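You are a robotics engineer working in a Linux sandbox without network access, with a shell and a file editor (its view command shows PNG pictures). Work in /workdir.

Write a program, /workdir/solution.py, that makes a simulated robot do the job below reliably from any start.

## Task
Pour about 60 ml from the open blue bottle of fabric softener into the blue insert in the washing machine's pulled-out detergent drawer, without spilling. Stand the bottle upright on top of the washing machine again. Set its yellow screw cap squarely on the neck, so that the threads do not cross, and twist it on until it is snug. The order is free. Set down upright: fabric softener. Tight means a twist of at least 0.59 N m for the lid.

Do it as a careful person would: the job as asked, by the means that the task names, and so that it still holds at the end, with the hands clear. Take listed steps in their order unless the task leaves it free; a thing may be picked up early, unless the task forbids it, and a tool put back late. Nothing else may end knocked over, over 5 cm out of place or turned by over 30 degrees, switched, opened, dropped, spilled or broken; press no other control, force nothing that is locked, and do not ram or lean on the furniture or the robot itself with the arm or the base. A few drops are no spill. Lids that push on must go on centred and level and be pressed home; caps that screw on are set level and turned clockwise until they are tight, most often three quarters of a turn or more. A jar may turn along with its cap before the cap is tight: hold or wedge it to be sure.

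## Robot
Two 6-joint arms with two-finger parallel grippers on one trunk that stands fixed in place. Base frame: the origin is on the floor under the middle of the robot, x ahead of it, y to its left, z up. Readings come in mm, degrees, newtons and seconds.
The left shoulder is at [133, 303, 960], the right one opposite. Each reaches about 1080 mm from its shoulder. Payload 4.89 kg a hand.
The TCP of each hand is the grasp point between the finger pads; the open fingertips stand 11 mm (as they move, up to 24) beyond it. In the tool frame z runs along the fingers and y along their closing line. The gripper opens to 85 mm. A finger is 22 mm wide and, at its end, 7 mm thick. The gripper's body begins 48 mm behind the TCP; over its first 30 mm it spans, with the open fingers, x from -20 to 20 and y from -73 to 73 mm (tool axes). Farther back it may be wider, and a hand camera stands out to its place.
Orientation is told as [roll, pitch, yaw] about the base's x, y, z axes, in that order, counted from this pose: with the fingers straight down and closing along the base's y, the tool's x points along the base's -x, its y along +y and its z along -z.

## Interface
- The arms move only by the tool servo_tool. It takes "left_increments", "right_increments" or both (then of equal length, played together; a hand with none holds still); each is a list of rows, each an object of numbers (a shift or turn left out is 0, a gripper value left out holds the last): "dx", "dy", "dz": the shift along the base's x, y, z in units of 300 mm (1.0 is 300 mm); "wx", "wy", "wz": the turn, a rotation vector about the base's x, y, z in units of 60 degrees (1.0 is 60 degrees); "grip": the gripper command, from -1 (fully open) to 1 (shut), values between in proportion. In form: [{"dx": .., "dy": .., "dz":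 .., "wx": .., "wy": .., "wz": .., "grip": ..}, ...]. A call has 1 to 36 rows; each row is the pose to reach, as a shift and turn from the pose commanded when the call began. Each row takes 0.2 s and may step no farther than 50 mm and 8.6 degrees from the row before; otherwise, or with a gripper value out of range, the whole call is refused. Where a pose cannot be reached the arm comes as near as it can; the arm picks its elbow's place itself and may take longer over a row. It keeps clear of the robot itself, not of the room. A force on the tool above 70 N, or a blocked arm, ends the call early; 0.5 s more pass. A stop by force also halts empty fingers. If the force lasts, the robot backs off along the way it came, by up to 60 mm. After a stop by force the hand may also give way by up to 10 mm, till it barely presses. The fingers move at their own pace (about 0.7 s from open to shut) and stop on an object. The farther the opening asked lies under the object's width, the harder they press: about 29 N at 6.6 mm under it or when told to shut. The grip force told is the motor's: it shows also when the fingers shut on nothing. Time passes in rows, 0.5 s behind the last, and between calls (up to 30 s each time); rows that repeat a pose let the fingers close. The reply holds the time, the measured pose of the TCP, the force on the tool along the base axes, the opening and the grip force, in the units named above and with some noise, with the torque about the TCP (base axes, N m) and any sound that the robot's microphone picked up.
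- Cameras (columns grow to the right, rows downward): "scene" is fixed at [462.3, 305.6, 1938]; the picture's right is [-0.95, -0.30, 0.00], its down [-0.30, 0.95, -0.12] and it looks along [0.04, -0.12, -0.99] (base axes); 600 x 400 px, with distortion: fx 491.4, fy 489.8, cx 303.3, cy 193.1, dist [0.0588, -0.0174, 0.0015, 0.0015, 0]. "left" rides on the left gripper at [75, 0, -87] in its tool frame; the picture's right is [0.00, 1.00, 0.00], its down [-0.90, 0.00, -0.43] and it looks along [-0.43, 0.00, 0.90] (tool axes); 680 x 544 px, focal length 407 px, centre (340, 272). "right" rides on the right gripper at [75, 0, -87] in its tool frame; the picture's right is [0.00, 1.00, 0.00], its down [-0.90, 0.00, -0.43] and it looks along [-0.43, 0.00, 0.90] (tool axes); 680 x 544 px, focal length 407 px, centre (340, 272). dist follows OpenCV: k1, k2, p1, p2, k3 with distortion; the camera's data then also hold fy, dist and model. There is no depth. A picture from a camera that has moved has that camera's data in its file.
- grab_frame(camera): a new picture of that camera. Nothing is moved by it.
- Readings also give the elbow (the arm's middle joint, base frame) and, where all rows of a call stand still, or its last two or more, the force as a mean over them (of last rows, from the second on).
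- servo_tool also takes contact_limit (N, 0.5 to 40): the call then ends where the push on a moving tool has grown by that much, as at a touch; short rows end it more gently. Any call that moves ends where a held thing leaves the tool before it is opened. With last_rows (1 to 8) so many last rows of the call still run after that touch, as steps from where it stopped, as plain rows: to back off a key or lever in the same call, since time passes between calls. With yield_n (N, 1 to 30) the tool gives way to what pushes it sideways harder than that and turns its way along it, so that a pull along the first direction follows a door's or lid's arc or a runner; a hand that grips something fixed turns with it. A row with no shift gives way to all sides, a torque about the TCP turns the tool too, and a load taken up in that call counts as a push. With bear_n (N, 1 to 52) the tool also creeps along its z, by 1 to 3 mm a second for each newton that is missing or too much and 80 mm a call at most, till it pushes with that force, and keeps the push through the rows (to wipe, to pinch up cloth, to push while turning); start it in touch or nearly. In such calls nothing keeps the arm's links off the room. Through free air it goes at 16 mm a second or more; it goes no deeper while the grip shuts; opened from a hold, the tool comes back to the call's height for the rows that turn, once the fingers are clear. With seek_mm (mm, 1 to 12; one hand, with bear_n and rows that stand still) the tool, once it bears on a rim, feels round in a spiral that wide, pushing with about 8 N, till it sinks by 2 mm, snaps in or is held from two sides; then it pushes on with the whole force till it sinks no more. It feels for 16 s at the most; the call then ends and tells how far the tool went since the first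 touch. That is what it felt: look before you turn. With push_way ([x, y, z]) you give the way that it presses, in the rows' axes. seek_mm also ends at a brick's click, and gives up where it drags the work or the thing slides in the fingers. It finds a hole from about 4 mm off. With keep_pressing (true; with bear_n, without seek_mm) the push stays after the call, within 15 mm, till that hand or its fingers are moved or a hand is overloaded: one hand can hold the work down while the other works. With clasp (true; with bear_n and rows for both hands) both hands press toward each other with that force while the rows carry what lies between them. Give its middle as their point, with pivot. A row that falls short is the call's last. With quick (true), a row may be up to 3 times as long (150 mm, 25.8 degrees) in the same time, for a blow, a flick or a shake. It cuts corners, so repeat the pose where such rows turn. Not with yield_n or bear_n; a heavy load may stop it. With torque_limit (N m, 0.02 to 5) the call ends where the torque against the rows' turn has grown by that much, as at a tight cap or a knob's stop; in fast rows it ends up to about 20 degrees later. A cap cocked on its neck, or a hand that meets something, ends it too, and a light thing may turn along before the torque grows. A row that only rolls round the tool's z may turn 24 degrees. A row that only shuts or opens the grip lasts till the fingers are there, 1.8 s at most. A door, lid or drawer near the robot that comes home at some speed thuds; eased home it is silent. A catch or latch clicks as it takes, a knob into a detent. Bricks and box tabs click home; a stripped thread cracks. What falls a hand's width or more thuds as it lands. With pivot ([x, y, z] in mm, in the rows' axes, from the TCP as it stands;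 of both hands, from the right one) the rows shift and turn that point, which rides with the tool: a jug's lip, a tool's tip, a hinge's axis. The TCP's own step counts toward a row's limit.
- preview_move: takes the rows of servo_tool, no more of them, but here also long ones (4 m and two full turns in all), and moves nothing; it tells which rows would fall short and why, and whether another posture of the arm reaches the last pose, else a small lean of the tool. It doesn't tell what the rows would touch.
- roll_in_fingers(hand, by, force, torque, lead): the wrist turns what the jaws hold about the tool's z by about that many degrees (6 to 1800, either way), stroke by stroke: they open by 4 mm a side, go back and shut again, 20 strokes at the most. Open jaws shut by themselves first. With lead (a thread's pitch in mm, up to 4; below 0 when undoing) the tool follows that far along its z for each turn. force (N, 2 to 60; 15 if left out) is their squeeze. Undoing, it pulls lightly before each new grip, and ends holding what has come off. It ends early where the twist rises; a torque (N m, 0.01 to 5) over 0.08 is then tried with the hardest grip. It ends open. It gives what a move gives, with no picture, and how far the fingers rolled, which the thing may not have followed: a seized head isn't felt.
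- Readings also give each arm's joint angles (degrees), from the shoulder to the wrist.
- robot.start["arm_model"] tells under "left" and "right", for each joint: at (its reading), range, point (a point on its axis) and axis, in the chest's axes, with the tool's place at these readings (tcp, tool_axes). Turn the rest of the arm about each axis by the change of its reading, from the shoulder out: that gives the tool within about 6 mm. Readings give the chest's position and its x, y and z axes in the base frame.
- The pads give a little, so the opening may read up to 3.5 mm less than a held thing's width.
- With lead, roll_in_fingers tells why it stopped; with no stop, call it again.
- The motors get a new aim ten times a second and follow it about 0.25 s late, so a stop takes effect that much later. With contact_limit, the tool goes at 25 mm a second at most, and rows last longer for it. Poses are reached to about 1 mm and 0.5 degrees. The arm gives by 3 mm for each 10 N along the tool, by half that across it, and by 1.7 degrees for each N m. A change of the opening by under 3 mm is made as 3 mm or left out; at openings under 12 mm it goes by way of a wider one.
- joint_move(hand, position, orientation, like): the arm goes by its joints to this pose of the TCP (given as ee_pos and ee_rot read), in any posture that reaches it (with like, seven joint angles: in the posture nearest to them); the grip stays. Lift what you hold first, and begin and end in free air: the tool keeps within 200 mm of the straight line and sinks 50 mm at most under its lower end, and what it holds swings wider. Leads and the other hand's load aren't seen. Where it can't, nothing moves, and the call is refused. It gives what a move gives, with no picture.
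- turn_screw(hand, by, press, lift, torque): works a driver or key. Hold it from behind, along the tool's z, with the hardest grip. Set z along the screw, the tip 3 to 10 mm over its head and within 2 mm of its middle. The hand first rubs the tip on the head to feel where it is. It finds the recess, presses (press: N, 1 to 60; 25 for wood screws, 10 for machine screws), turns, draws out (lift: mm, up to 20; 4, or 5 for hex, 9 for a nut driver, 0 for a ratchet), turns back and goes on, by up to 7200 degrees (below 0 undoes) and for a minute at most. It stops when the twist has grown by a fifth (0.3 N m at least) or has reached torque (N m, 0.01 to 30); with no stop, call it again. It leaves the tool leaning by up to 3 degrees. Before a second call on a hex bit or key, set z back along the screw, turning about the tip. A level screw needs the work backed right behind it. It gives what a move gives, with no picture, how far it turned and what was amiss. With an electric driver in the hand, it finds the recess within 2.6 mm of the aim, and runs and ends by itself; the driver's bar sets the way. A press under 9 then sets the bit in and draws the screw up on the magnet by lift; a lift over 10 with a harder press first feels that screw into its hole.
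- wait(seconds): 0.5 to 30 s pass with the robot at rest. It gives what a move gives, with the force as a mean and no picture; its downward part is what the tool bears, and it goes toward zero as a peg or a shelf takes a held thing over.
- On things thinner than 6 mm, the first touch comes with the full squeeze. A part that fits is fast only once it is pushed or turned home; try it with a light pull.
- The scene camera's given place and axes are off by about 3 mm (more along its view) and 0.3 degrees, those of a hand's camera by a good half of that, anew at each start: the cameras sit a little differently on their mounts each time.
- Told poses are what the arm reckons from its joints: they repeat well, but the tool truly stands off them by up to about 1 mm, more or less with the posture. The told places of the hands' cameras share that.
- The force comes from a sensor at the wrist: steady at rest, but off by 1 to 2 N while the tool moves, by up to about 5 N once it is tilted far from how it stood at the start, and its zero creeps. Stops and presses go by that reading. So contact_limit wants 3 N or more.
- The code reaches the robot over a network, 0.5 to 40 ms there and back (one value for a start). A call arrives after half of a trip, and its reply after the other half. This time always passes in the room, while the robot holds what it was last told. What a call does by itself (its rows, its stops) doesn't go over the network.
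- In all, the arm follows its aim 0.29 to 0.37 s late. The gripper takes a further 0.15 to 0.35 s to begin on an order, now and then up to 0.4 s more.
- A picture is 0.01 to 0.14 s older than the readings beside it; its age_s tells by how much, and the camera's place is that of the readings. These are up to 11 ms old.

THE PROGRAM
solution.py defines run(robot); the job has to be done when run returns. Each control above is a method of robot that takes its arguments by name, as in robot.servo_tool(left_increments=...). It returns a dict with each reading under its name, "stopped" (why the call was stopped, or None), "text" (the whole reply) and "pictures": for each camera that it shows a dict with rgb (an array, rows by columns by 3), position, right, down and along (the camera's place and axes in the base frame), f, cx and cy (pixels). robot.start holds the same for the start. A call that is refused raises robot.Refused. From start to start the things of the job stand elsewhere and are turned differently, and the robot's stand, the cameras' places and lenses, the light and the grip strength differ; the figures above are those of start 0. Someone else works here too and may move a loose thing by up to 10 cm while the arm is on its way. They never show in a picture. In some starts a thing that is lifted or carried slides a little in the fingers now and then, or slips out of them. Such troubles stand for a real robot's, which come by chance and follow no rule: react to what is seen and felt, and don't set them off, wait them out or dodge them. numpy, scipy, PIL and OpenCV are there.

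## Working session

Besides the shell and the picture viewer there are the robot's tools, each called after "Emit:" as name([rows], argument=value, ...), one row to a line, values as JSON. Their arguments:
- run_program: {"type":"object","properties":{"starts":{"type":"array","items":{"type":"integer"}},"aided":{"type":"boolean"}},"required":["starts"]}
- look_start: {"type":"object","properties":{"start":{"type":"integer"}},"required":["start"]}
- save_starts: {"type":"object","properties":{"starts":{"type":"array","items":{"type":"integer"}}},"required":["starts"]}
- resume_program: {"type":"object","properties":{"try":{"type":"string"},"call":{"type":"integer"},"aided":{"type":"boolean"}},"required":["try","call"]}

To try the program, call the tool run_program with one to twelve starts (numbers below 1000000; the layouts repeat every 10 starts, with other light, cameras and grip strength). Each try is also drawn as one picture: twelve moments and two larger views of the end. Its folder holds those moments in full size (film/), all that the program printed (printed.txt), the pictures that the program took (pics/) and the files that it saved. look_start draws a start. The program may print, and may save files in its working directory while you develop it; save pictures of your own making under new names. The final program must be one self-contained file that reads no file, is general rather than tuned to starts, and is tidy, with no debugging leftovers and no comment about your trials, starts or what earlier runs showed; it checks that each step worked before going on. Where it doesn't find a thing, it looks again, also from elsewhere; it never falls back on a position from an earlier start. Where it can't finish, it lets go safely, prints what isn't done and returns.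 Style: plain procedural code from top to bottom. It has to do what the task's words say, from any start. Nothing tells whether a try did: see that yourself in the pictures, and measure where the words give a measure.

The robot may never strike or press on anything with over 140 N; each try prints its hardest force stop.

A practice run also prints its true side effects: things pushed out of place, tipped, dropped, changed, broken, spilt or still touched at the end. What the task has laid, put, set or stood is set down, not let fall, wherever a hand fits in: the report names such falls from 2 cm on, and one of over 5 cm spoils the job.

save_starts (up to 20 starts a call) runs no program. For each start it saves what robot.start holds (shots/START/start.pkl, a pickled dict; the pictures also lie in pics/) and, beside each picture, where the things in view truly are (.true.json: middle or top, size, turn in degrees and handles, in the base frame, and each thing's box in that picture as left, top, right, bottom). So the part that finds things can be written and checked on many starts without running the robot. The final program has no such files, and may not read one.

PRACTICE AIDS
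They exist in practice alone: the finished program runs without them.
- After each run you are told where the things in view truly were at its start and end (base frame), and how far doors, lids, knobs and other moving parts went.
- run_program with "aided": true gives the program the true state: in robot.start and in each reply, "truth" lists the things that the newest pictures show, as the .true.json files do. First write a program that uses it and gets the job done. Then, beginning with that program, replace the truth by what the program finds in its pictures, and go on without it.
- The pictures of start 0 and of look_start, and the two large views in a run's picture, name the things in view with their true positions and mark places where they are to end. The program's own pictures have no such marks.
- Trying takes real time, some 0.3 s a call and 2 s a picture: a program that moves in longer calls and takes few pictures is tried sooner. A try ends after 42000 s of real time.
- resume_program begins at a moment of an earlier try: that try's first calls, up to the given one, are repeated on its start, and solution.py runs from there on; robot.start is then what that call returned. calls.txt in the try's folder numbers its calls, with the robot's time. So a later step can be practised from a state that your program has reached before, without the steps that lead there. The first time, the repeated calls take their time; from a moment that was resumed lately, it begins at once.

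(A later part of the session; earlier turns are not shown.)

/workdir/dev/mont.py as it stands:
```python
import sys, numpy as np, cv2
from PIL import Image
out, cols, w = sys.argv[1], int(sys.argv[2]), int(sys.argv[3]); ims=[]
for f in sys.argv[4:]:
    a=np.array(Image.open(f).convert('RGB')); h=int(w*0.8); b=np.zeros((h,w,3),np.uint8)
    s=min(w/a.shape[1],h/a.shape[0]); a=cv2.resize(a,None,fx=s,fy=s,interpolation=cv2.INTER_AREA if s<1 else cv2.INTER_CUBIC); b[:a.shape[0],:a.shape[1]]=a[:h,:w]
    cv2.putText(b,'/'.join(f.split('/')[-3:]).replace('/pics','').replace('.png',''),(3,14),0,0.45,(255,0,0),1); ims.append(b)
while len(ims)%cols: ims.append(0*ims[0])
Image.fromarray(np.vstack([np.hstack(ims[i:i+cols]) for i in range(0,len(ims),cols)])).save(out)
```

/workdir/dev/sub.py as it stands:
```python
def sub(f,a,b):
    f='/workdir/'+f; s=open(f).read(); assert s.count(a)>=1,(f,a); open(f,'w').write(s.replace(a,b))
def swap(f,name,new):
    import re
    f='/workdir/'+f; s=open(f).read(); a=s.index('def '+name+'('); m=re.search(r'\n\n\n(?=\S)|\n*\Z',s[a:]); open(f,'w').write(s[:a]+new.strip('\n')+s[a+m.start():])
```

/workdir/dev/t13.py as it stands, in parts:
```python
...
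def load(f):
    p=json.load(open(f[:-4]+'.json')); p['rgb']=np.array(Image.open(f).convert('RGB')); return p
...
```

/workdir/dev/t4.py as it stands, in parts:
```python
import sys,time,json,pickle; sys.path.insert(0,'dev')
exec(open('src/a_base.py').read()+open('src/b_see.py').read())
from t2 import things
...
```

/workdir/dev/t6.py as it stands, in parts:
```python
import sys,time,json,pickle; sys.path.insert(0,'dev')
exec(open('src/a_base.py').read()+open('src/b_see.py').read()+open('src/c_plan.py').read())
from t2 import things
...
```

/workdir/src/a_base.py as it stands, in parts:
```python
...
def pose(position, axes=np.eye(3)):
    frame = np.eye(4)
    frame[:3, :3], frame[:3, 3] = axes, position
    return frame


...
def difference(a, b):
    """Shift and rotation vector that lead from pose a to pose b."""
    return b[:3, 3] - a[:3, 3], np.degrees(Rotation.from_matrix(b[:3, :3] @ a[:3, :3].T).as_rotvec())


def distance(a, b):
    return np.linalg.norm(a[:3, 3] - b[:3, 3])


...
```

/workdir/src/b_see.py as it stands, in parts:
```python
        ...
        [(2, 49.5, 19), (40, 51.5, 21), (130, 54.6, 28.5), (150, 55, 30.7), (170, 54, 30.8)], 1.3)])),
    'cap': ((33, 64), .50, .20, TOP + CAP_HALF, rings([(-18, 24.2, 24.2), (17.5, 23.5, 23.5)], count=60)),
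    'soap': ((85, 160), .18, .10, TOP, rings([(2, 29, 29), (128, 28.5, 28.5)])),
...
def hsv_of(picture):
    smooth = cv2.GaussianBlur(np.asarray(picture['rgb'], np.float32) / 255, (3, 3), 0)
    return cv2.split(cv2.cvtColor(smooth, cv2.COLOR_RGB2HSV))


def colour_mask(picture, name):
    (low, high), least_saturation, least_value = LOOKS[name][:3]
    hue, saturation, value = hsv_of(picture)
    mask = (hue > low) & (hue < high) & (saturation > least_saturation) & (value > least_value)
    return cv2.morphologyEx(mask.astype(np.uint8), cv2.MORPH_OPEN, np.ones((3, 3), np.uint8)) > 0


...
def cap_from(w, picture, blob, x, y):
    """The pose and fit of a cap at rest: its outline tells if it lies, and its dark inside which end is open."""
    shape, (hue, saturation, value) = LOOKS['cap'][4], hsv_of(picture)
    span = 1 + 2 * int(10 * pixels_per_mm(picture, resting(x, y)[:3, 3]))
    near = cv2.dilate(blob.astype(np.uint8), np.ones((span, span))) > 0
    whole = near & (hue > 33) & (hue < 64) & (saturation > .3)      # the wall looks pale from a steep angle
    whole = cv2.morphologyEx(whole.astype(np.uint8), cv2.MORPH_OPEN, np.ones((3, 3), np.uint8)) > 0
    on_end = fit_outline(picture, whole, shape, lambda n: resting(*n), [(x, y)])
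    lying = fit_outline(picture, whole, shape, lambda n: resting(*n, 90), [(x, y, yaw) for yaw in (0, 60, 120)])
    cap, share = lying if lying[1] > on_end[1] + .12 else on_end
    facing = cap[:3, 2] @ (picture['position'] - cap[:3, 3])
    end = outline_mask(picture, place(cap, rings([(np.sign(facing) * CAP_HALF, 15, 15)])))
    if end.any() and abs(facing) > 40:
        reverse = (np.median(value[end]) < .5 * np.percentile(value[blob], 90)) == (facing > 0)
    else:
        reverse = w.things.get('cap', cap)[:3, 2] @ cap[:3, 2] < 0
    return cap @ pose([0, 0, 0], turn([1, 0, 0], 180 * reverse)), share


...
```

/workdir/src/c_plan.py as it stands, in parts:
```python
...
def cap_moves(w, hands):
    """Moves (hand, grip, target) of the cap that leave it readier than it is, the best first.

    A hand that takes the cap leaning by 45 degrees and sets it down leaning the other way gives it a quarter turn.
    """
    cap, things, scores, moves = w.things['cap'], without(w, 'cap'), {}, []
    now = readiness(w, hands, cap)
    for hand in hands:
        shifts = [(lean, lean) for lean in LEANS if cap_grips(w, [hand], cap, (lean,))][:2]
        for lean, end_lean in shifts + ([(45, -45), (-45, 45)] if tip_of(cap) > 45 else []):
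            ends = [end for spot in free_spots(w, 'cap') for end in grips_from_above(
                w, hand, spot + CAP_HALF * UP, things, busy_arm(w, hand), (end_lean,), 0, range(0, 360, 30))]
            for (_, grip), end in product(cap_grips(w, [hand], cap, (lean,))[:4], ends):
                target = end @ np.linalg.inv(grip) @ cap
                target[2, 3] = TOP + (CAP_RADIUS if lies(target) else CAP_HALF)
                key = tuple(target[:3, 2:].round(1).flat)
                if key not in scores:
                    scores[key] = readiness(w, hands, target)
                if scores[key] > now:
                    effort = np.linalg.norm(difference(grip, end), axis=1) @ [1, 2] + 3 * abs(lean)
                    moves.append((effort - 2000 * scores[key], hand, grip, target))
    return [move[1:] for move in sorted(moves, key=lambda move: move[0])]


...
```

Emit:
resume_program(try="019_start5", call=33, aided=true)

```text
start 5: the program ran to its end; ended at 564 s after 204 calls; force stops 0; side effects: none; picture: runs/025_start5/film.png
truly, at the start (base frame, mm): fabric softener middle [571.0, 129.0, 981.0], turned 14.0 degrees; detergent insert middle [454.0, -8.0, 766.0], turned 0.0 degrees; washing machine top top [640.0, 310.0, 850.0], turned -90.0 degrees; gall soap bottle cap middle [674.0, 410.0, 1019.0], turned -90.0 degrees
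truly, at the end (base frame, mm): fabric softener middle [562.0, 278.0, 981.0], turned 41.0 degrees; detergent insert middle [454.0, -8.0, 766.0], turned 0.0 degrees; washing machine top top [640.0, 310.0, 850.0], turned -90.0 degrees; lid middle [473.0, 362.0, 868.0], turned -162.0 degrees; gall soap bottle cap middle [674.0, 410.0, 1019.0], turned -90.0 degrees; gall soap bottle middle [674.0, 410.0, 938.0], turned -90.0 degrees; washing machine programme dial middle [633.0, 69.0, 779.0], turned to 0.0 degrees (shut 0.0, open 300.0); washing machine detergent drawer middle [454.0, -33.0, 763.0], slid to 170.0 (shut 0.0, open 170.0)
truly, parts that move: washing machine programme dial turns from 0 (shut) to 300 (open) degrees: 0 at the start, 0 to 0 on the way, 0 at the end; washing machine detergent drawer slides from 0 (shut) to 170 (open) mm: 170 at the start, 170 to 170 on the way, 170 at the end; washing machine door turns from 0 (shut) to 125 (open) degrees: 0 at the start, 0 to 0 on the way, 0 at the end
t_grip ['left'] -> 85.100 
 487.8 set_grip ['right'] -> 85.100 
 487.8 survey  -> None {'insert': '<[454.8 -12.9 741. ] yaw -0>', 'bottle': '<[569.6 278.3 850. ] yaw 39>', 'cap': '<[477.9 357.1 874.2] yaw -1 axis [-1.  0. -0.]>', 'soap': '<[673.6 409.1 850. ] yaw 19>'}
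 489.4 has_stayed ['left', 'cap'] -> True <[475.5 357.1 874.2] yaw 2 axis [-1. -0. -0.]> share 0.94 fab[562.0, 278.0, 981.0]/41.0/0 lid[473.0, 358.0, 875.0]/-90.0/90
 497.1 has_stayed ['right', 'cap'] -> True <[476.3 359.5 874.2] yaw 3 axis [-1.  -0.1 -0. ]> share 0.81 fab[562.0, 278.0, 981.0]/41.0/0 lid[473.0, 358.0, 875.0]/-90.0/90
 502.2 set_grip ['right'] -> 48.800 34.8
 508.6 move_over_top FAILED Trouble('the right hand fell short of its goal')
TROUBLE the right hand fell short of its goal
 509.4 set_grip ['left'] -> 85.100 
 516.5   servo right {'contact_limit': 4} p [469.5, 359.9, 881.5] F [0.3, 1.2, 1.6] gap 48.8 | stopped in row 16 (right hand): the force on the tool changed by as much as was asked; the commanded pose now 
 516.5 put_back ['right'] -> None 
 517.9 set_grip ['right'] -> 84.800 
 520.1 survey  -> None {'insert': '<[454.8 -12.9 741. ] yaw -0>', 'bottle': '<[569.6 278.3 850. ] yaw 39>', 'cap': '<[474.8 362.8 868. ] yaw 0>', 'soap': '<[673.6 409.1 850. ] yaw 19>'}
 525.2 has_stayed ['left', 'cap'] -> True <[475.9 363.  874.2] yaw 4 axis [-1.  -0.1 -0. ]> share 0.94 fab[562.0, 278.0, 981.0]/41.0/0 lid[473.0, 364.0, 875.0]/-89.0/90
 533.5 has_stayed ['right', 'cap'] -> True <[476.2 365.  874.2] yaw 3 axis [-1.  -0.1 -0. ]> share 0.88 fab[562.0, 278.0, 981.0]/41.0/0 lid[473.0, 364.0, 875.0]/-89.0/90
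 538.4 set_grip ['right'] -> 49.700 35.0
 555.0   servo right {'contact_limit': 4} p [469.6, 356.6, 872.8] F [1.1, 2.0, 1.2] gap 49.7 | stopped in row 18 (right hand): the force on the tool changed by as much as was asked; the commanded pose now 
 556.2   servo right {'contact_limit': 4} p [469.6, 356.6, 872.8] F [0.9, 1.8, 1.4] gap 49.7 | stopped in row 3 (right hand): the force on the tool changed by as much as was asked; the commanded pose now l
 557.3   servo right {'contact_limit': 4} p [469.5, 357.1, 872.8] F [0.1, 1.8, 1.7] gap 49.7 | stopped in row 3 (right hand): the force on the tool changed by as much as was asked; the commanded pose now l
 558.7 set_grip ['right'] -> 85.100 
 560.9 move_over_top ['cap'] -> True 
 563.9 has_stayed ['left', 'cap'] -> True <[473.2 360.4 868. ] yaw 0> share 0.59 fab[562.0, 278.0, 981.0]/41.0/0 lid[473.0, 362.0, 868.0]/-162.0/0
=== ready
```

```bash
cd /workdir; cat > dev/log.sh <<'EOF'
#!/bin/bash
cut -c1-300 /workdir/runs/$1/printed.txt | sed -e 's/stopped in row.*asked.*//; s/.insert.*.bottle/bottle/' | grep -v "set_grip.*-> 8[45]" | cut -c1-${2:-200}
EOF
chmod +x dev/log.sh; dev/log.sh 025_start5 260 | sed -e 's/fab\[[^]]*\]\/[-0-9.]*\/[0-9]* //' | head -70
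```

```text
   0.0 survey  -> None {bottle': '<[570.2 130.8 850. ] yaw 8>', 'cap': '<[801.  217.8 868. ] yaw 0>', 'soap': '<[675.8 409.4 850. ] yaw -7>'}
   0.0 choose_pour  -> right yaw 45 side 1 wrist -1 aim [454.8 -12.9] lip 868 
  87.4 survey  -> None {bottle': '<[569.6 277.6 850. ] yaw 40>', 'cap': '<[801.  217.8 868. ] yaw 0>', 'soap': '<[675.8 409.4 850. ] yaw -7>'}
  97.9 has_stayed ['left', 'cap'] -> True <[799.6 218.9 868. ] yaw 0> share 0.50 lid[800.0, 220.0, 868.0]/-90.0/0
 112.1 has_stayed ['right', 'cap'] -> True <[795.5 216.9 868. ] yaw 0> share 0.56 lid[800.0, 220.0, 868.0]/-90.0/0
 117.0 set_grip ['right'] -> 49.100 34.9
 131.2   servo right {'contact_limit': 4} p [716.0, 196.7, 889.7] F [1.4, 2.1, -0.3] gap 48.8 | 
 132.4   servo right {'contact_limit': 4} p [716.0, 196.7, 889.7] F [1.7, 2.3, 0.0] gap 48.8 | 
 133.7   servo right {'contact_limit': 4} p [716.1, 196.6, 889.7] F [1.7, 2.4, -0.1] gap 48.8 | 
 137.3 move_over_top ['cap'] -> True 
 144.9 has_stayed ['left', 'cap'] -> True <[712.  205.8 874.2] yaw 120 axis [ 0.5 -0.9 -0. ]> share 1.00 lid[715.0, 204.0, 875.0]/-150.0/90
=== spoiled to 90
 146.6 survey  -> None {bottle': '<[569.6 277.6 850. ] yaw 40>', 'cap': '<[712.  205.8 874.2] yaw 120 axis [-0.5  0.9  0. ]>', 'soap': '<[675.8 409.4 850. ] yaw -7>'}
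 147.6 has_stayed ['left', 'cap'] -> True <[712.3 205.8 874.2] yaw 120 axis [-0.5  0.9  0. ]> share 1.00 lid[715.0, 204.0, 875.0]/-150.0/90
 156.4 has_stayed ['right', 'cap'] -> True <[711.6 204.9 874.2] yaw 122 axis [-0.5  0.8  0. ]> share 1.00 lid[715.0, 204.0, 875.0]/-150.0/90
 160.9 set_grip ['right'] -> 39.200 26.6
 171.4   servo right {'contact_limit': 4} p [472.8, 201.4, 880.2] F [0.8, 0.9, 0.6] gap 35.6 | 
 172.5   servo right {'contact_limit': 4} p [472.8, 201.4, 880.2] F [0.3, 0.6, 0.6] gap 35.6 | 
 173.6   servo right {'contact_limit': 4} p [472.7, 201.3, 880.2] F [0.5, 1.0, 0.4] gap 35.6 | 
 177.4 move_over_top ['cap'] -> True 
 186.6 has_stayed ['left', 'cap'] -> True <[477.9 202.2 868. ] yaw 0 axis [ 0. -0. -1.]> share 0.72 
 204.8 has_stayed ['right', 'cap'] -> True <[476.6 207.9 868. ] yaw 0 axis [ 0. -0. -1.]> share 0.59 
 210.1 set_grip ['right'] -> 48.400 35.0
 233.7   servo right {'contact_limit': 4} p [465.7, 363.3, 872.8] F [-0.4, 1.2, 1.5] gap 48.4 | 
 235.0   servo right {'contact_limit': 4} p [465.6, 363.3, 872.8] F [-0.3, 1.2, 1.4] gap 48.4 | 
 236.2   servo right {'contact_limit': 4} p [465.6, 363.2, 872.8] F [-0.7, 1.4, 1.3] gap 48.4 | 
 241.8 move_over_top ['cap'] -> True 
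 247.3 has_stayed ['left', 'cap'] -> True <[470.1 362.5 874.2] yaw 3 axis [1. 0. 0.]> share 1.00 lid[469.0, 364.0, 875.0]/90.0/90
 251.1 has_stayed ['left', 'cap'] -> True <[469.5 362.7 874.2] yaw 2 axis [1. 0. 0.]> share 1.00 lid[469.0, 364.0, 875.0]/90.0/90
 256.1 set_grip ['left'] -> 48.800 35.0
 273.5   servo left {'contact_limit': 4} p [473.1, 362.9, 883.5] F [0.6, 0.6, 0.1] gap 48.8 | 
 277.1 move_over_top ['cap'] -> True 
 284.7 has_stayed ['left', 'cap'] -> True <[476.3 361.1 874.2] yaw 31 axis [-0.9 -0.5 -0. ]> share 0.94 lid[474.0, 361.0, 875.0]/-60.0/90
 301.3 has_stayed ['right', 'cap'] -> True <[476.  363.2 874.2] yaw 31 axis [-0.9 -0.5 -0. ]> share 0.91 lid[474.0, 361.0, 875.0]/-60.0/90
 306.2 set_grip ['right'] -> 49.700 35.7
 328.9   servo right {'contact_limit': 4} p [469.0, 357.1, 873.1] F [1.3, 3.2, 1.5] gap 49.1 | 
 332.5 move_over_top ['cap'] -> True 
 335.1 has_stayed ['left', 'cap'] -> True <[472.9 362.6 868. ] yaw 0> share 0.62 lid[473.0, 363.0, 868.0]/-151.0/0
=== ready
 336.0 has_stayed ['left', 'cap'] -> True <[472.8 361.1 868. ] yaw 0> share 0.59 lid[473.0, 363.0, 868.0]/-151.0/0
 346.6 has_stayed ['right', 'cap'] -> False <[472.8 361.1 868. ] yaw 0> share 0.59 lid[473.0, 363.0, 868.0]/-151.0/0
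 348.2 move_over_top ['cap'] -> True 
 354.5 has_stayed ['left', 'cap'] -> True <[473.3 361.4 868. ] yaw 0> share 0.66 lid[473.0, 363.0, 868.0]/-151.0/0
 368.5 has_stayed ['right', 'cap'] -> True <[474.2 364.9 868. ] yaw 0> share 0.56 lid[473.0, 363.0, 868.0]/-151.0/0
 373.6 set_grip ['right'] -> 49.700 34.5
 390.5   servo right {'contact_limit': 4} p [468.9, 436.7, 883.4] F [0.3, 2.5, 1.2] gap 49.1 | 
 394.1 move_over_top ['cap'] -> True 
 398.1 has_stayed ['left', 'cap'] -> True <[475.2 448.7 874.2] yaw 62 axis [-0.5 -0.9 -0. ]> share 0.91 lid[473.0, 447.0, 875.0]/150.0/90
 398.1 move_over_top ['cap'] -> False 
no spoiling move
=== spoiled to 90
 399.9 survey  -> None {bottle': '<[569.6 278.  850. ] yaw 40>', 'cap': '<[471.5 446.6 874.2] yaw 61 axis [-0.5 -0.9 -0. ]>', 'soap': '<[673.6 409.1 850. ] yaw 19>'}
 401.0 has_stayed ['left', 'cap'] -> True <[475.1 448.5 874.2] yaw 61 axis [-0.5 -0.9 -0. ]> share 0.91 lid[473.0, 447.0, 875.0]/150.0/90
 406.6 has_stayed ['right', 'cap'] -> True <[472.4 446.6 874.2] yaw 61 axis [-0.5 -0.9 -0. ]> share 1.00 lid[473.0, 447.0, 875.0]/150.0/90
 411.5 set_grip ['right'] -> 48.800 36.1
 427.5   servo right {'contact_limit': 4} p [465.1, 362.9, 876.1] F [0.1, 1.0, 1.1] gap 48.4 | 
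 433.3 move_over_top ['cap'] -> True 
 437.8 has_stayed ['left', 'cap'] -> True <[470.7 361.1 868. ] yaw 0> share 0.69 lid[470.0, 363.0, 868.0]/-154.0/0
=== ready
 438.7 has_stayed ['left', 'cap'] -> True <[470.3 361.  868. ] yaw 0> share 0.69 lid[470.0, 363.0, 868.0]/-154.0/0
 451.1 has_stayed ['right', 'cap'] -> True <[467.  358.8 868. ] yaw 0> share 0.66 lid[470.0, 363.0, 868.0]/-154.0/0
 456.1 set_grip ['right'] -> 49.700 35.2
 471.4   servo right {'contact_limit': 4} p [465.9, 363.1, 888.2] F [-0.5, 1.3, 1.6] gap 49.1 | 
 472.6   servo right {'contact_limit': 4} p [465.8, 363.1, 888.2] F [-0.3, 1.1, 1.7] gap 49.1 | 
 473.8   servo right {'contact_limit': 4} p [465.8, 363.1, 888.2] F [-0.2, 1.6, 1.9] gap 49.1 | 
 480.8 move_over_top ['cap'] -> True 
 486.1 has_stayed ['left', 'cap'] -> True <[476.2 357.5 874.2] yaw 3 axis [-1.  -0.1 -0. ]> share 0.91 lid[473.0, 358.0, 875.0]/-90.0/90
=== spoiled to 90
 487.8 survey  -> None {bottle': '<[569.6 278.3 850. ] yaw 39>', 'cap': '<[477.9 357.1 874.2] yaw -1 axis [-1.  0. -0.]>', 'soap': '<[673.6 409.1 850. ] yaw 19>'}
 489.4 has_stayed ['left', 'cap'] -> True <[475.5 357.1 874.2] yaw 2 axis [-1. -0. -0.]> share 0.94 lid[473.0, 358.0, 875.0]/-90.0/90
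```

```bash
cd /workdir; cat > dev/pic_at.py <<'EOF'
import sys,glob,re
run=sys.argv[1]; pics=sorted(glob.glob(f'/workdir/runs/{run}/pics/*.png')); calls=[l.split() for l in open(f'/workdir/runs/{run}/calls.txt')]
grabs=[float(c[1]) for c in calls if c[3]=='grab_frame']; pics=[p for p in pics if not p.split('/')[-1].startswith('000')]; grabs=grabs[len(grabs)-len(pics):]
for t in sys.argv[2:]:
    print(*[p for p,g in zip(pics,grabs) if abs(g-float(t))<.05])
EOF
python dev/pic_at.py 025_start5 144.9 147.6 156.4 346.6 186.6 204.8; python dev/mont.py dev/a.png 3 560 $(python dev/pic_at.py 025_start5 144.9 147.6 156.4 346.6 186.6 204.8)
```

```text
/workdir/runs/025_start5/pics/081_left.png
/workdir/runs/025_start5/pics/088_left.png
/workdir/runs/025_start5/pics/093_right.png
/workdir/runs/025_start5/pics/170_right.png
/workdir/runs/025_start5/pics/106_left.png
/workdir/runs/025_start5/pics/112_right.png
```

View /workdir/dev/a.png

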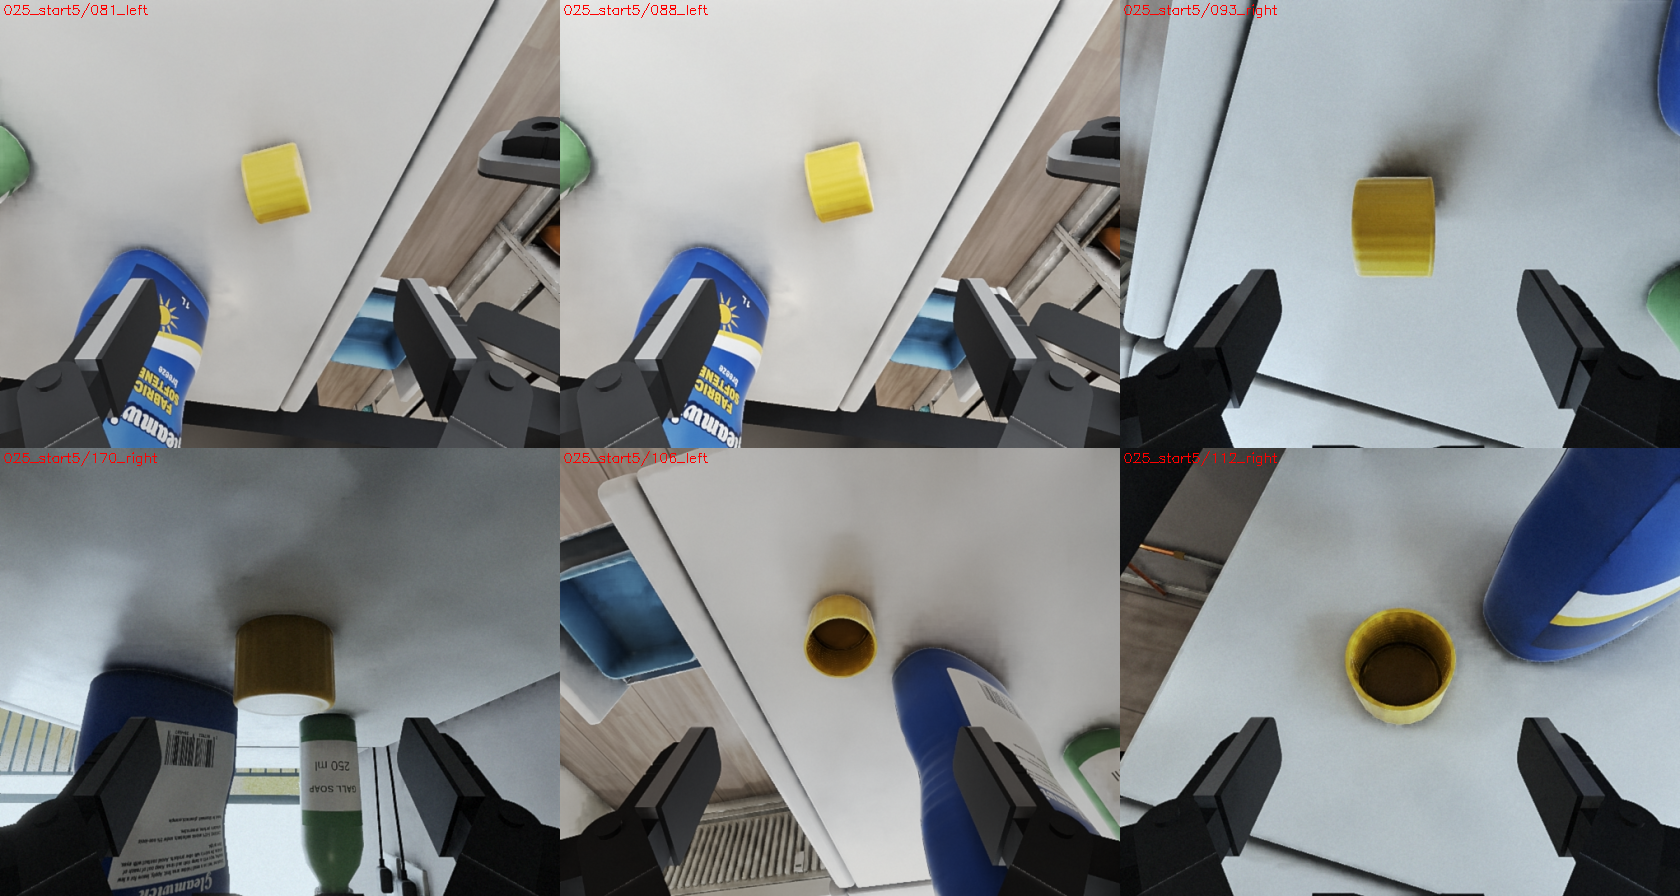

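```bash
cd /workdir; cat dev/t13.py | head -30; cat > /tmp/t.py <<'EOF'
import sys,glob,json,pickle; sys.path.insert(0,'dev')
exec(''.join(open(f).read() for f in sorted(glob.glob('src/[a-h]_*.py'))))
from PIL import Image
np.set_printoptions(precision=2,suppress=True,linewidth=200)
f='runs/025_start5/pics/170_right'; P=json.load(open(f+'.json')); P['rgb']=np.array(Image.open(f+'.png').convert('RGB')); print(P['position'])
h,s,v=hsv_of(P)
for y in (215,240,270,290,310):
    print(y,[(round(h[y,x]),round(float(s[y,x]),2),round(float(v[y,x]),2)) for x in (295,320,350,380,400)])
print(colour_mask(P,'cap').sum())
EOF
python /tmp/t.py
```

```text
import sys,glob,json,numpy as np,cv2
from PIL import Image
G={}
src=''.join(open(f).read() for f in sorted(glob.glob('src/[a-b]_*.py')))
src=src.replace("    return cap @ pose([0, 0, 0], turn([1, 0, 0], 180 *","    DBG.append((on_end[1],lying[1],np.median(value[end])/np.percentile(value[blob],90) if end.any() else -1))\n    return cap @ pose([0, 0, 0], turn([1, 0, 0], 180 *")
G['DBG']=DBG=[]
exec(src,G); globals().update({k:v for k,v in G.items() if not k.startswith('__')})
np.set_printoptions(precision=1,suppress=True,linewidth=200)
def load(f):
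    p=json.load(open(f[:-4]+'.json')); p['rgb']=np.array(Image.open(f).convert('RGB')); return p
for pat in sys.argv[1:]:
  for f in sorted(glob.glob(pat)):
    p=load(f); DBG.clear(); s=sightings(SimpleNamespace(machine=None,things={}),p,'cap')
    s=[x for x in s if x[0]>.55]
    if s:
        sh,fr=s[0]; d=[d for d in DBG if sh in d[:2]][0]
        print(f[5:].replace('/pics','')[:-4].ljust(24),'%.2f'%sh,fr[:2,3],'tip %3.0f'%tip_of(fr),'yaw %4.0f'%yaw_of(fr[:,2:]) if 10<tip_of(fr)<170 else ' '*8,'end %.2f lying %.2f dark %.2f'%d,'dist %.0f'%np.linalg.norm(fr[:3,3]-p['position']))
[313.5, 362.1, 922.9]
215 [(41, 0.48, 0.15), (41, 0.68, 0.14), (38, 0.66, 0.14), (42, 0.71, 0.13), (56, 0.14, 0.19)]
240 [(40, 0.63, 0.24), (40, 0.66, 0.18), (40, 0.69, 0.15), (39, 0.65, 0.18), (40, 0.5, 0.22)]
270 [(41, 0.59, 0.25), (42, 0.67, 0.19), (43, 0.67, 0.17), (39, 0.62, 0.19), (39, 0.63, 0.24)]
290 [(39, 0.59, 0.26), (41, 0.68, 0.22), (39, 0.7, 0.2), (39, 0.64, 0.21), (38, 0.66, 0.25)]
310 [(205, 0.08, 0.8), (199, 0.09, 0.83), (197, 0.08, 0.81), (157, 0.04, 0.7), (50, 0.33, 0.55)]
2749
```

```bash
cd /workdir; python - <<'EOF'
import sys; sys.path.insert(0,'dev')
from sub import *
sub('src/b_see.py',"'cap': ((33, 64), .50, .20,","'cap': ((33, 64), .50, .10,")
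sub('src/b_see.py','''    facing = cap[:3, 2] @ (picture['position'] - cap[:3, 3])
''','''    facing = cap[:3, 2] @ (picture['position'] - cap[:3, 3]) / distance(cap, pose(picture['position']))
''')
sub('src/b_see.py',"abs(facing) > 40","abs(facing) > .28")
sub('src/c_plan.py',"effort = np.linalg.norm(difference(grip, end), axis=1) @ [1, 2] + 3 * abs(lean)\n","effort = np.linalg.norm(difference(grip, end), axis=1) @ [1, 2] + 3 * abs(lean)\n                    effort += 500 * abs(grip[:3, 1] @ cap[:3, 2])       # its ends give a poor hold\n")
EOF
python dev/t13.py 'runs/025_start5/pics/*.png'; cat dev/t4.py | head -30
```

```text
025_start5/052_scene     1.00 [801.  217.8] tip   0          end 1.00 lying 0.88 dark 0.99 dist 1036
025_start5/053_right     0.66 [803.1 221.6] tip   0          end 0.66 lying 0.69 dark 1.54 dist 443
025_start5/058_left      1.00 [799.6 218.9] tip   0          end 1.00 lying 0.50 dark 0.99 dist 234
025_start5/066_right     1.00 [795.5 216.9] tip   0          end 1.00 lying 0.56 dark 1.16 dist 165
025_start5/081_left      1.00 [712.  205.8] tip  90 yaw  120 end 0.69 lying 1.00 dark 1.02 dist 234
025_start5/085_right     0.84 [711.6 207.4] tip  90 yaw  -58 end 0.56 lying 0.84 dark 0.98 dist 243
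025_start5/086_left      1.00 [712.  205.8] tip  90 yaw  120 end 0.69 lying 1.00 dark 1.01 dist 234
025_start5/088_left      1.00 [712.3 205.8] tip  90 yaw  120 end 0.66 lying 1.00 dark 1.02 dist 234
025_start5/093_right     1.00 [711.6 204.9] tip  90 yaw  122 end 0.56 lying 1.00 dark 0.82 dist 169
025_start5/106_left      1.00 [477.9 202.2] tip 180          end 1.00 lying 0.72 dark 0.31 dist 242
025_start5/112_right     0.84 [476.6 207.9] tip 180          end 0.84 lying 0.59 dark 0.23 dist 171
025_start5/129_left      1.00 [470.1 362.5] tip  90 yaw    3 end 0.53 lying 1.00 dark 0.29 dist 234
025_start5/132_left      1.00 [469.5 362.7] tip  90 yaw    2 end 0.53 lying 1.00 dark 0.27 dist 170
025_start5/144_left      0.94 [476.3 361.1] tip  90 yaw -149 end 0.53 lying 0.94 dark 0.70 dist 235
025_start5/151_right     0.91 [476.  363.2] tip  90 yaw -149 end 0.41 lying 0.91 dark 0.57 dist 170
025_start5/162_left      1.00 [472.9 362.6] tip   0          end 1.00 lying 0.62 dark 1.00 dist 235
025_start5/164_left      1.00 [472.8 361.1] tip   0          end 1.00 lying 0.59 dark 0.99 dist 235
025_start5/170_right     0.84 [467.6 363.3] tip   0          end 0.84 lying 0.62 dark 3.37 dist 164
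025_start5/174_left      1.00 [473.3 361.4] tip   0          end 1.00 lying 0.66 dark 1.00 dist 235
025_start5/180_right     0.88 [474.2 364.9] tip   0          end 0.88 lying 0.56 dark 0.98 dist 171
025_start5/191_left      0.91 [475.2 448.7] tip  90 yaw -118 end 0.53 lying 0.91 dark 0.57 dist 237
025_start5/194_scene     0.97 [473.1 447.3] tip   0          end 0.97 lying 0.91 dark 0.84 dist 1114
025_start5/195_right     1.00 [471.5 446.6] tip  90 yaw -119 end 0.75 lying 1.00 dark 0.60 dist 339
025_start5/196_left      0.91 [475.3 448.4] tip  90 yaw -118 end 0.53 lying 0.91 dark 0.56 dist 237
025_start5/198_left      0.91 [475.1 448.5] tip  90 yaw -119 end 0.50 lying 0.91 dark 0.57 dist 237
025_start5/202_right     1.00 [472.4 446.6] tip  90 yaw -119 end 0.62 lying 1.00 dark 0.89 dist 167
025_start5/214_left      1.00 [470.7 361.1] tip   0          end 1.00 lying 0.69 dark 0.99 dist 233
025_start5/216_left      1.00 [470.3 361. ] tip   0          end 1.00 lying 0.69 dark 1.00 dist 235
025_start5/221_right     1.00 [467.  358.8] tip   0          end 1.00 lying 0.66 dark 1.09 dist 166
025_start5/235_left      0.91 [476.2 357.5] tip  90 yaw -177 end 0.59 lying 0.91 dark 0.78 dist 235
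025_start5/238_scene     1.00 [477.9 357.1] tip  90 yaw  179 end 0.88 lying 1.00 dark 0.48 dist 1098
025_start5/240_left      0.91 [476.2 357.5] tip  90 yaw -177 end 0.59 lying 0.91 dark 0.79 dist 236
025_start5/242_left      0.94 [475.5 357.1] tip  90 yaw -178 end 0.41 lying 0.94 dark 0.79 dist 233
025_start5/246_right     0.81 [476.3 359.5] tip  90 yaw -177 end 0.38 lying 0.81 dark 0.68 dist 170
025_start5/256_scene     1.00 [474.8 362.8] tip   0          end 1.00 lying 1.00 dark 0.98 dist 1105
025_start5/257_right     0.97 [476.6 364.7] tip  90 yaw -176 end 0.56 lying 0.97 dark 0.58 dist 234
025_start5/258_left      1.00 [474.1 361.7] tip  90 yaw    1 end 0.81 lying 1.00 dark 0.81 dist 426
025_start5/261_left      0.94 [475.9 363. ] tip  90 yaw -176 end 0.50 lying 0.94 dark 0.79 dist 230
025_start5/266_right     0.88 [476.2 365. ] tip  90 yaw -177 end 0.47 lying 0.88 dark 0.69 dist 169
025_start5/278_left      1.00 [473.2 360.4] tip   0          end 1.00 lying 0.59 dark 1.00 dist 235
import sys,time,json,pickle; sys.path.insert(0,'dev')
exec(open('src/a_base.py').read()+open('src/b_see.py').read())
from t2 import things
np.set_printoptions(precision=1,suppress=True,linewidth=200)
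for s in range(20):
    st=pickle.load(open(f'shots/{s}/start.pkl','rb')); T=things(s)
    w=SimpleNamespace(machine=None,things={},reply=st)
    e=[np.abs(joints_for(h,tool_of(w,h),1)-joints_of(w,h)).max() for h in HANDS]
    e2=[np.abs(arm_spheres(h,joints_of(w,h))[0][0,-7:]-place(tool_of(w,h),HAND_SPHERES[:,:3])).max() for h in HANDS]
    t0=time.time(); P=st['pictures']
    ins=[(c,sh,f) for c in P for sh,f in sightings(w,P[c],'insert')]
    c,sh,f=max(ins,key=lambda v:v[1]); sc,M=machine_from(P['scene'],f); w.machine=M
    tt=T['washing machine top']; Mt=standing(*tt['top'][:2],tt['yaw']+90,0)@pose([-293,-238,0])
    print(s,'ik',np.array(e),np.array(e2),'machine %.2f'%sc,(np.linalg.inv(Mt)@M)[:2,3],'%.1f'%yaw_of(np.linalg.inv(Mt)@M),'clear',[int(clearance(w,h,joints_of(w,h),{})[0]) for h in HANDS],'t %.1f'%(time.time()-t0))
    print('    insert',[(c,round(float(sh),2),(f[:2,3]-T['detergent insert']['centre'][:2]).round().astype(int).tolist()) for c,sh,f in ins])
    for name,tn in (('bottle','fabric softener'),('cap',None),('soap','gall soap bottle')):
        L=[(c,sh,f) for c in P for sh,f in sightings(w,P[c],name)]
        ref=np.array(T[tn]['centre'][:2]) if tn in T else np.zeros(2)
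        print('    '+name,[(c,round(float(sh),2),(f[:2,3]-ref).round().astype(int).tolist())+((round((yaw_of(f)-T[tn]['yaw']+90)%180-90),) if name=='bottle' else ()) for c,sh,f in L])
        if L: w.things[name]=max(L,key=lambda v:v[1])[2]
```

```bash
cd /workdir; python dev/t13.py 'runs/017_start4/pics/*.png' 'runs/017_start5/pics/*.png' | grep -v "tip   0" ; python dev/t4.py 2>&1 | grep -E "^[0-9]|cap" | cut -c1-170 | paste - - | sed -e 's/ik \[[^]]*\] \[[^]]*\]//' | cut -c1-220
```

```text
017_start4/074_left      0.97 [884.4 223.2] tip  90 yaw    5 end 0.66 lying 0.97 dark 0.34 dist 344
017_start4/077_left      1.00 [884.3 223.2] tip  90 yaw    5 end 0.66 lying 1.00 dark 0.35 dist 344
017_start4/097_left      1.00 [884.8 223.3] tip  90 yaw    5 end 0.59 lying 1.00 dark 0.29 dist 228
017_start4/099_left      1.00 [884.  223.1] tip  90 yaw    5 end 0.66 lying 1.00 dark 0.26 dist 162
017_start4/157_left      1.00 [888.9 224.7] tip  90 yaw   -0 end 0.62 lying 1.00 dark 0.29 dist 231
017_start4/160_left      1.00 [888.9 224.8] tip  90 yaw   -0 end 0.59 lying 1.00 dark 0.29 dist 231
017_start4/180_left      1.00 [889.1 224.7] tip  90 yaw   -1 end 0.62 lying 1.00 dark 0.29 dist 229
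017_start4/182_left      1.00 [889.1 224.7] tip  90 yaw   -1 end 0.56 lying 1.00 dark 0.29 dist 229
017_start4/184_left      1.00 [888.9 224.5] tip  90 yaw   -0 end 0.59 lying 1.00 dark 0.28 dist 228
017_start4/186_left      1.00 [888.9 224.5] tip  90 yaw   -0 end 0.59 lying 1.00 dark 0.28 dist 228
017_start4/188_left      1.00 [888.9 224.5] tip  90 yaw   -0 end 0.59 lying 1.00 dark 0.28 dist 228
017_start4/189_scene     1.00 [889.2 233.1] tip  90 yaw    3 end 0.84 lying 1.00 dark 0.22 dist 1155
017_start4/190_left      1.00 [888.8 224.5] tip  90 yaw   -0 end 0.59 lying 1.00 dark 0.31 dist 228
017_start4/192_left      1.00 [888.9 224.8] tip  90 yaw   -0 end 0.62 lying 1.00 dark 0.28 dist 229
017_start4/194_left      1.00 [888.3 224.4] tip  90 yaw   -0 end 0.69 lying 1.00 dark 0.26 dist 163
017_start4/250_left      1.00 [893.6 225.9] tip  90 yaw   -1 end 0.56 lying 1.00 dark 0.30 dist 227
017_start4/252_right     0.69 [879.3 223. ] tip  90 yaw -151 end 0.56 lying 0.69 dark 0.55 dist 556
017_start4/253_left      1.00 [893.6 225.9] tip  90 yaw   -1 end 0.59 lying 1.00 dark 0.30 dist 227
017_start4/273_left      1.00 [894.1 225.5] tip  90 yaw   -0 end 0.59 lying 1.00 dark 0.29 dist 228
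017_start4/275_left      1.00 [894.  225.5] tip  90 yaw   -0 end 0.62 lying 1.00 dark 0.29 dist 228
017_start4/277_left      1.00 [893.9 225.8] tip  90 yaw   -0 end 0.56 lying 1.00 dark 0.29 dist 227
017_start4/279_left      1.00 [893.9 225.8] tip  90 yaw   -0 end 0.59 lying 1.00 dark 0.29 dist 227
017_start4/281_left      1.00 [893.9 225.7] tip  90 yaw   -0 end 0.53 lying 1.00 dark 0.29 dist 227
017_start4/283_left      1.00 [894.  225.7] tip  90 yaw   -0 end 0.56 lying 1.00 dark 0.29 dist 227
017_start4/285_left      1.00 [893.9 226. ] tip  90 yaw   -0 end 0.59 lying 1.00 dark 0.28 dist 226
017_start4/286_scene     1.00 [892.  235.9] tip  90 yaw  108 end 0.88 lying 1.00 dark 0.89 dist 1156
017_start4/287_left      1.00 [894.  225.9] tip  90 yaw   -0 end 0.56 lying 1.00 dark 0.28 dist 226
017_start4/289_left      1.00 [894. 226.] tip  90 yaw   -1 end 0.56 lying 1.00 dark 0.30 dist 228
017_start4/291_left      1.00 [894. 226.] tip  90 yaw   -1 end 0.53 lying 1.00 dark 0.29 dist 228
017_start4/298_left      1.00 [894.1 225.7] tip  90 yaw   -0 end 0.47 lying 1.00 dark 0.33 dist 267
017_start4/301_left      1.00 [894.2 225.7] tip  90 yaw   -0 end 0.47 lying 1.00 dark 0.32 dist 267
017_start5/063_scene     1.00 [699.  349.6] tip 180          end 1.00 lying 0.91 dark 0.42 dist 1046
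017_start5/065_left      0.88 [698.2 350.1] tip 180          end 0.88 lying 0.78 dark 0.23 dist 341
017_start5/066_scene     1.00 [699.3 349.2] tip 180          end 1.00 lying 0.91 dark 0.43 dist 1046
017_start5/068_left      0.91 [698.2 350.1] tip 180          end 0.91 lying 0.84 dark 0.23 dist 341
017_start5/073_scene     1.00 [699.  349.7] tip 180          end 1.00 lying 0.88 dark 0.41 dist 1046
017_start5/074_right     1.00 [695.7 350.1] tip 180          end 1.00 lying 1.00 dark 0.25 dist 567
017_start5/078_scene     1.00 [699.  349.7] tip 180          end 1.00 lying 0.84 dark 0.41 dist 1046
017_start5/079_right     1.00 [695.7 349.8] tip 180          end 1.00 lying 1.00 dark 0.27 dist 567
017_start5/080_left      1.00 [700.3 348.9] tip 180          end 1.00 lying 0.81 dark 0.25 dist 495
017_start5/084_scene     1.00 [698.8 349.8] tip 180          end 1.00 lying 0.88 dark 0.39 dist 1046
017_start5/085_right     1.00 [695.7 349.8] tip 180          end 1.00 lying 1.00 dark 0.28 dist 567
017_start5/086_left      0.97 [700.3 348.8] tip 180          end 0.97 lying 0.81 dark 0.24 dist 495
017_start5/102_scene     1.00 [699.  349.7] tip 180          end 1.00 lying 0.84 dark 0.41 dist 1046
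017_start5/105_scene     1.00 [699.1 349.4] tip 180          end 1.00 lying 0.91 dark 0.41 dist 1046
017_start5/111_scene     1.00 [699.  349.7] tip 180          end 1.00 lying 0.88 dark 0.40 dist 1046
017_start5/112_right     1.00 [696.3 349.3] tip 180          end 1.00 lying 1.00 dark 0.22 dist 566
0  machine 0.93 [1.1 4.6] 0.0 clear [135, 6] t 0.6	    cap [('scene', 1.0, [799, 216]), ('right', 1.0, [801, 220]), ('left', 0.59, [796, 222])]
1  machine 0.98 [-5.8 -3.4] 0.0 clear [135, -5] t 0.6	    cap [('scene', 1.0, [793, 214]), ('left', 1.0, [792, 222])]
2  machine 0.82 [1.8 1.6] 0.0 clear [135, 83] t 0.5	    cap [('scene', 1.0, [800, 216]), ('right', 0.72, [801, 220]), ('left', 0.66, [794, 220])]
3  machine 0.96 [6. 3.] 0.0 clear [135, 14] t 0.5	    cap [('scene', 1.0, [852, 220]), ('right', 0.78, [845, 216]), ('left', 0.69, [843, 219])]
4  machine 0.88 [-0.5 18.1] 0.0 clear [135, 68] t 0.5	    cap [('scene', 1.0, [849, 228]), ('right', 1.0, [852, 221]), ('left', 0.59, [848, 222])]
5  machine 0.83 [ 5.8 11.1] 0.0 clear [135, 84] t 0.5	    cap [('scene', 1.0, [801, 218]), ('left', 0.66, [800, 219])]
6  machine 0.94 [5.5 6.5] 0.0 clear [135, 65] t 0.4	    cap [('scene', 1.0, [848, 218]), ('right', 0.91, [848, 220]), ('left', 0.59, [850, 222])]
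7  machine 0.96 [-10.5  10.7] -0.0 clear [120, 118] t 0.6	    cap [('scene', 1.0, [715, -189]), ('right', 1.0, [725, -196]), ('left', 0.41, [720, -195])]
8  machine 0.82 [16.6  4.3] 0.0 clear [135, 25] t 0.6	    cap [('scene', 1.0, [756, 216]), ('right', 1.0, [750, 219]), ('left', 0.75, [747, 222])]
9  machine 0.84 [-4.6 21.8] 0.0 clear [135, 8] t 0.7	    cap [('scene', 0.75, [789, 232]), ('right', 0.56, [810, 198]), ('left', 0.62, [794, 218])]
10  machine 0.94 [10.4  7.7] 0.0 clear [135, 10] t 0.6	    cap [('scene', 1.0, [804, 222]), ('right', 1.0, [803, 224]), ('left', 0.56, [790, 222])]
11  machine 0.96 [6.7 6.1] 0.0 clear [135, 17] t 0.4	    cap [('scene', 0.91, [801, 218]), ('right', 0.66, [799, 215]), ('left', 0.69, [798, 222])]
12  machine 0.95 [4.8 4.8] 0.0 clear [135, 73] t 0.4	    cap [('scene', 1.0, [805, 220]), ('left', 0.66, [795, 219])]
13  machine 0.97 [-2.4  3.6] 0.0 clear [135, 20] t 0.4	    cap [('scene', 1.0, [842, 219]), ('left', 0.59, [845, 220])]
14  machine 0.92 [ 8.2 17.2] 0.0 clear [134, 21] t 0.5	    cap [('scene', 1.0, [852, 228]), ('right', 1.0, [854, 214]), ('left', 0.59, [850, 219])]
15  machine 0.95 [-3.  11.2] 0.0 clear [134, 83] t 0.5	    cap [('scene', 1.0, [800, 226]), ('left', 0.66, [795, 220])]
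16  machine 0.96 [1.  2.1] 0.0 clear [135, 51] t 0.4	    cap [('scene', 0.81, [845, 217]), ('right', 1.0, [850, 220]), ('left', 0.78, [844, 221])]
17  machine 0.97 [-2.3  8.3] -0.0 clear [115, 113] t 0.4	    cap [('scene', 0.91, [721, -195]), ('right', 1.0, [721, -201])]
18  machine 0.80 [-1.2  4.1] 0.0 clear [135, 12] t 0.7	    cap [('scene', 1.0, [751, 217]), ('left', 0.66, [746, 219])]
19  machine 0.79 [ 3.9 10.2] 0.0 clear [135, 74] t 0.6	    cap [('scene', 1.0, [800, 225]), ('right', 1.0, [797, 218]), ('left', 0.66, [800, 222])]
```

```bash
cd /workdir; sed -i 's/np.median(value\[end\]) < .5 \* np.percentile/np.median(value[end]) < .45 * np.percentile/' src/b_see.py; cat dev/simdose.py; time python dev/simdose.py; ls runs; for r in runs/*; do grep -l "trickle\|follow_stream" $r/printed.txt; done
```

```text
import sys,glob,numpy as np
G={}
exec(''.join(open(f).read() for f in sorted(glob.glob('src/[a-f]_*.py'))),G)
from types import SimpleNamespace as NS
def trial(seed,verbose=False):
    r=np.random.default_rng(seed); S=NS(th=-20,cmd=0,p=0.,q=0.,on=False,t=0.,bf=0.,bt=r.normal(0,4.5),awake=0,tongue=0,hs=r.uniform(8,30),q0=r.uniform(4,7),k=r.uniform(.12,.25),stick=r.uniform(.1,.55),passes=0,on0=88.5+r.uniform(.5,4),slope=r.uniform(35,55))
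    w=NS(pour=NS(holder='right'),reply={'time_s':0,'right_finger_gap':61},poured=0.,things={},tare=-430)
    def adv(dt):
        ps=[]
        for _ in range(round(dt/.05)):
            h=(S.th-S.on0)*S.slope-S.p
            if S.awake>0:
                S.awake-=.05
                S.tongue=np.clip(S.tongue+(.05 if h>-20 else -.2),0,1)
                if not S.on and S.tongue>.9 and h>S.hs: S.on=True; S.awake=max(S.awake,r.uniform(1.3,2))
                if h<-20: S.on=False
                S.q+=((max(S.q0+S.k*h,0) if S.on else 0)-S.q)*.05/(.25 if S.on else .45); S.p+=S.q*.05
                if S.q>10.5: S.awake=max(S.awake,.2)
            else:
                if S.on: S.on=False; S.hs=r.uniform(0,15)
            S.t+=.05; ps.append(S.p)
        return np.mean(ps)
    def reply(m): w.reply={'time_s':S.t,'right_finger_gap':61,'right_mean force':[0,0,(m+S.bf+r.normal(0,1.2))*.0098]}; S.L=-(S.p+S.bt+r.normal(0,3.8))
    def roll(w,ts):
        c0=S.cmd; adv(.4)
        for t in ts:
            S.cmd=c0+t
            if abs(S.cmd-S.th)>S.stick: S.th=S.cmd-r.uniform(0,.25)*np.sign(S.cmd-S.th)*S.stick/.4; S.awake=max(S.awake,1); S.bf=.6*S.bf+r.normal(0,26); S.bt=.4*S.bt+r.normal(0,4.3)
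            m=adv(.2)
        adv(.3); reply(m)
        if verbose: print('%.1f th %.2f p %.0f q %.0f est %.0f'%(S.t,S.th,S.p,S.q,w.poured),ts)
    def tilt_to(w,t,pace=4): S.cmd=t; S.th=t+r.normal(0,.15); S.awake=2; S.passes+=pace<4; S.bt=r.normal(0,4.7); reply(adv(1.))
    tb=r.normal(0,2)
    G.update(roll_through=roll,load_on=lambda w:S.L+tb,tilt_to=tilt_to,tilt_of=lambda w:S.th,weigh=lambda w,n:-S.p+r.normal(0,5/n**.5))
    for n in ('carry_bottle','pouring_pose','go_watch','aim_at_insert','check_hold'): G[n]=lambda *a:None
    try: G['pour_into_insert'](w)
    except G['Trouble']: pass
    return S.p,S.passes,S.t
if __name__=='__main__':
    x=np.array([trial(s) for s in range(1000)]); print('mean %.1f sd %.1f'%(x[:,0].mean(),x[:,0].std()),np.percentile(x[:,0],[0,1,5,25,50,75,95,99,100]).round(),np.bincount(x[:,1].astype(int)),'t %.0f'%x[:,2].mean())
    if len(sys.argv)>1: trial(int(x[:,0].argmax()),True)
mean 0.0 sd 0.0 [0. 0. 0. 0. 0. 0. 0. 0. 0.] [1000] t 0
002_start1
003_start1
004_start1
005_start1
006_start1
007_start1
008_start1
009_start1
010_start0
010_start7
011_start0
011_start2
011_start7
012_start2
013_start2
014_start2
015_start2
016_start2
017_start2
017_start3
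017_start4
017_start5
018_start5
019_start4
019_start5
020_start4
021_start4
022_start4
023_start5
024_start5
025_start5
real	0m0.437s
user	0m0.596s
sys	0m0.040s
```

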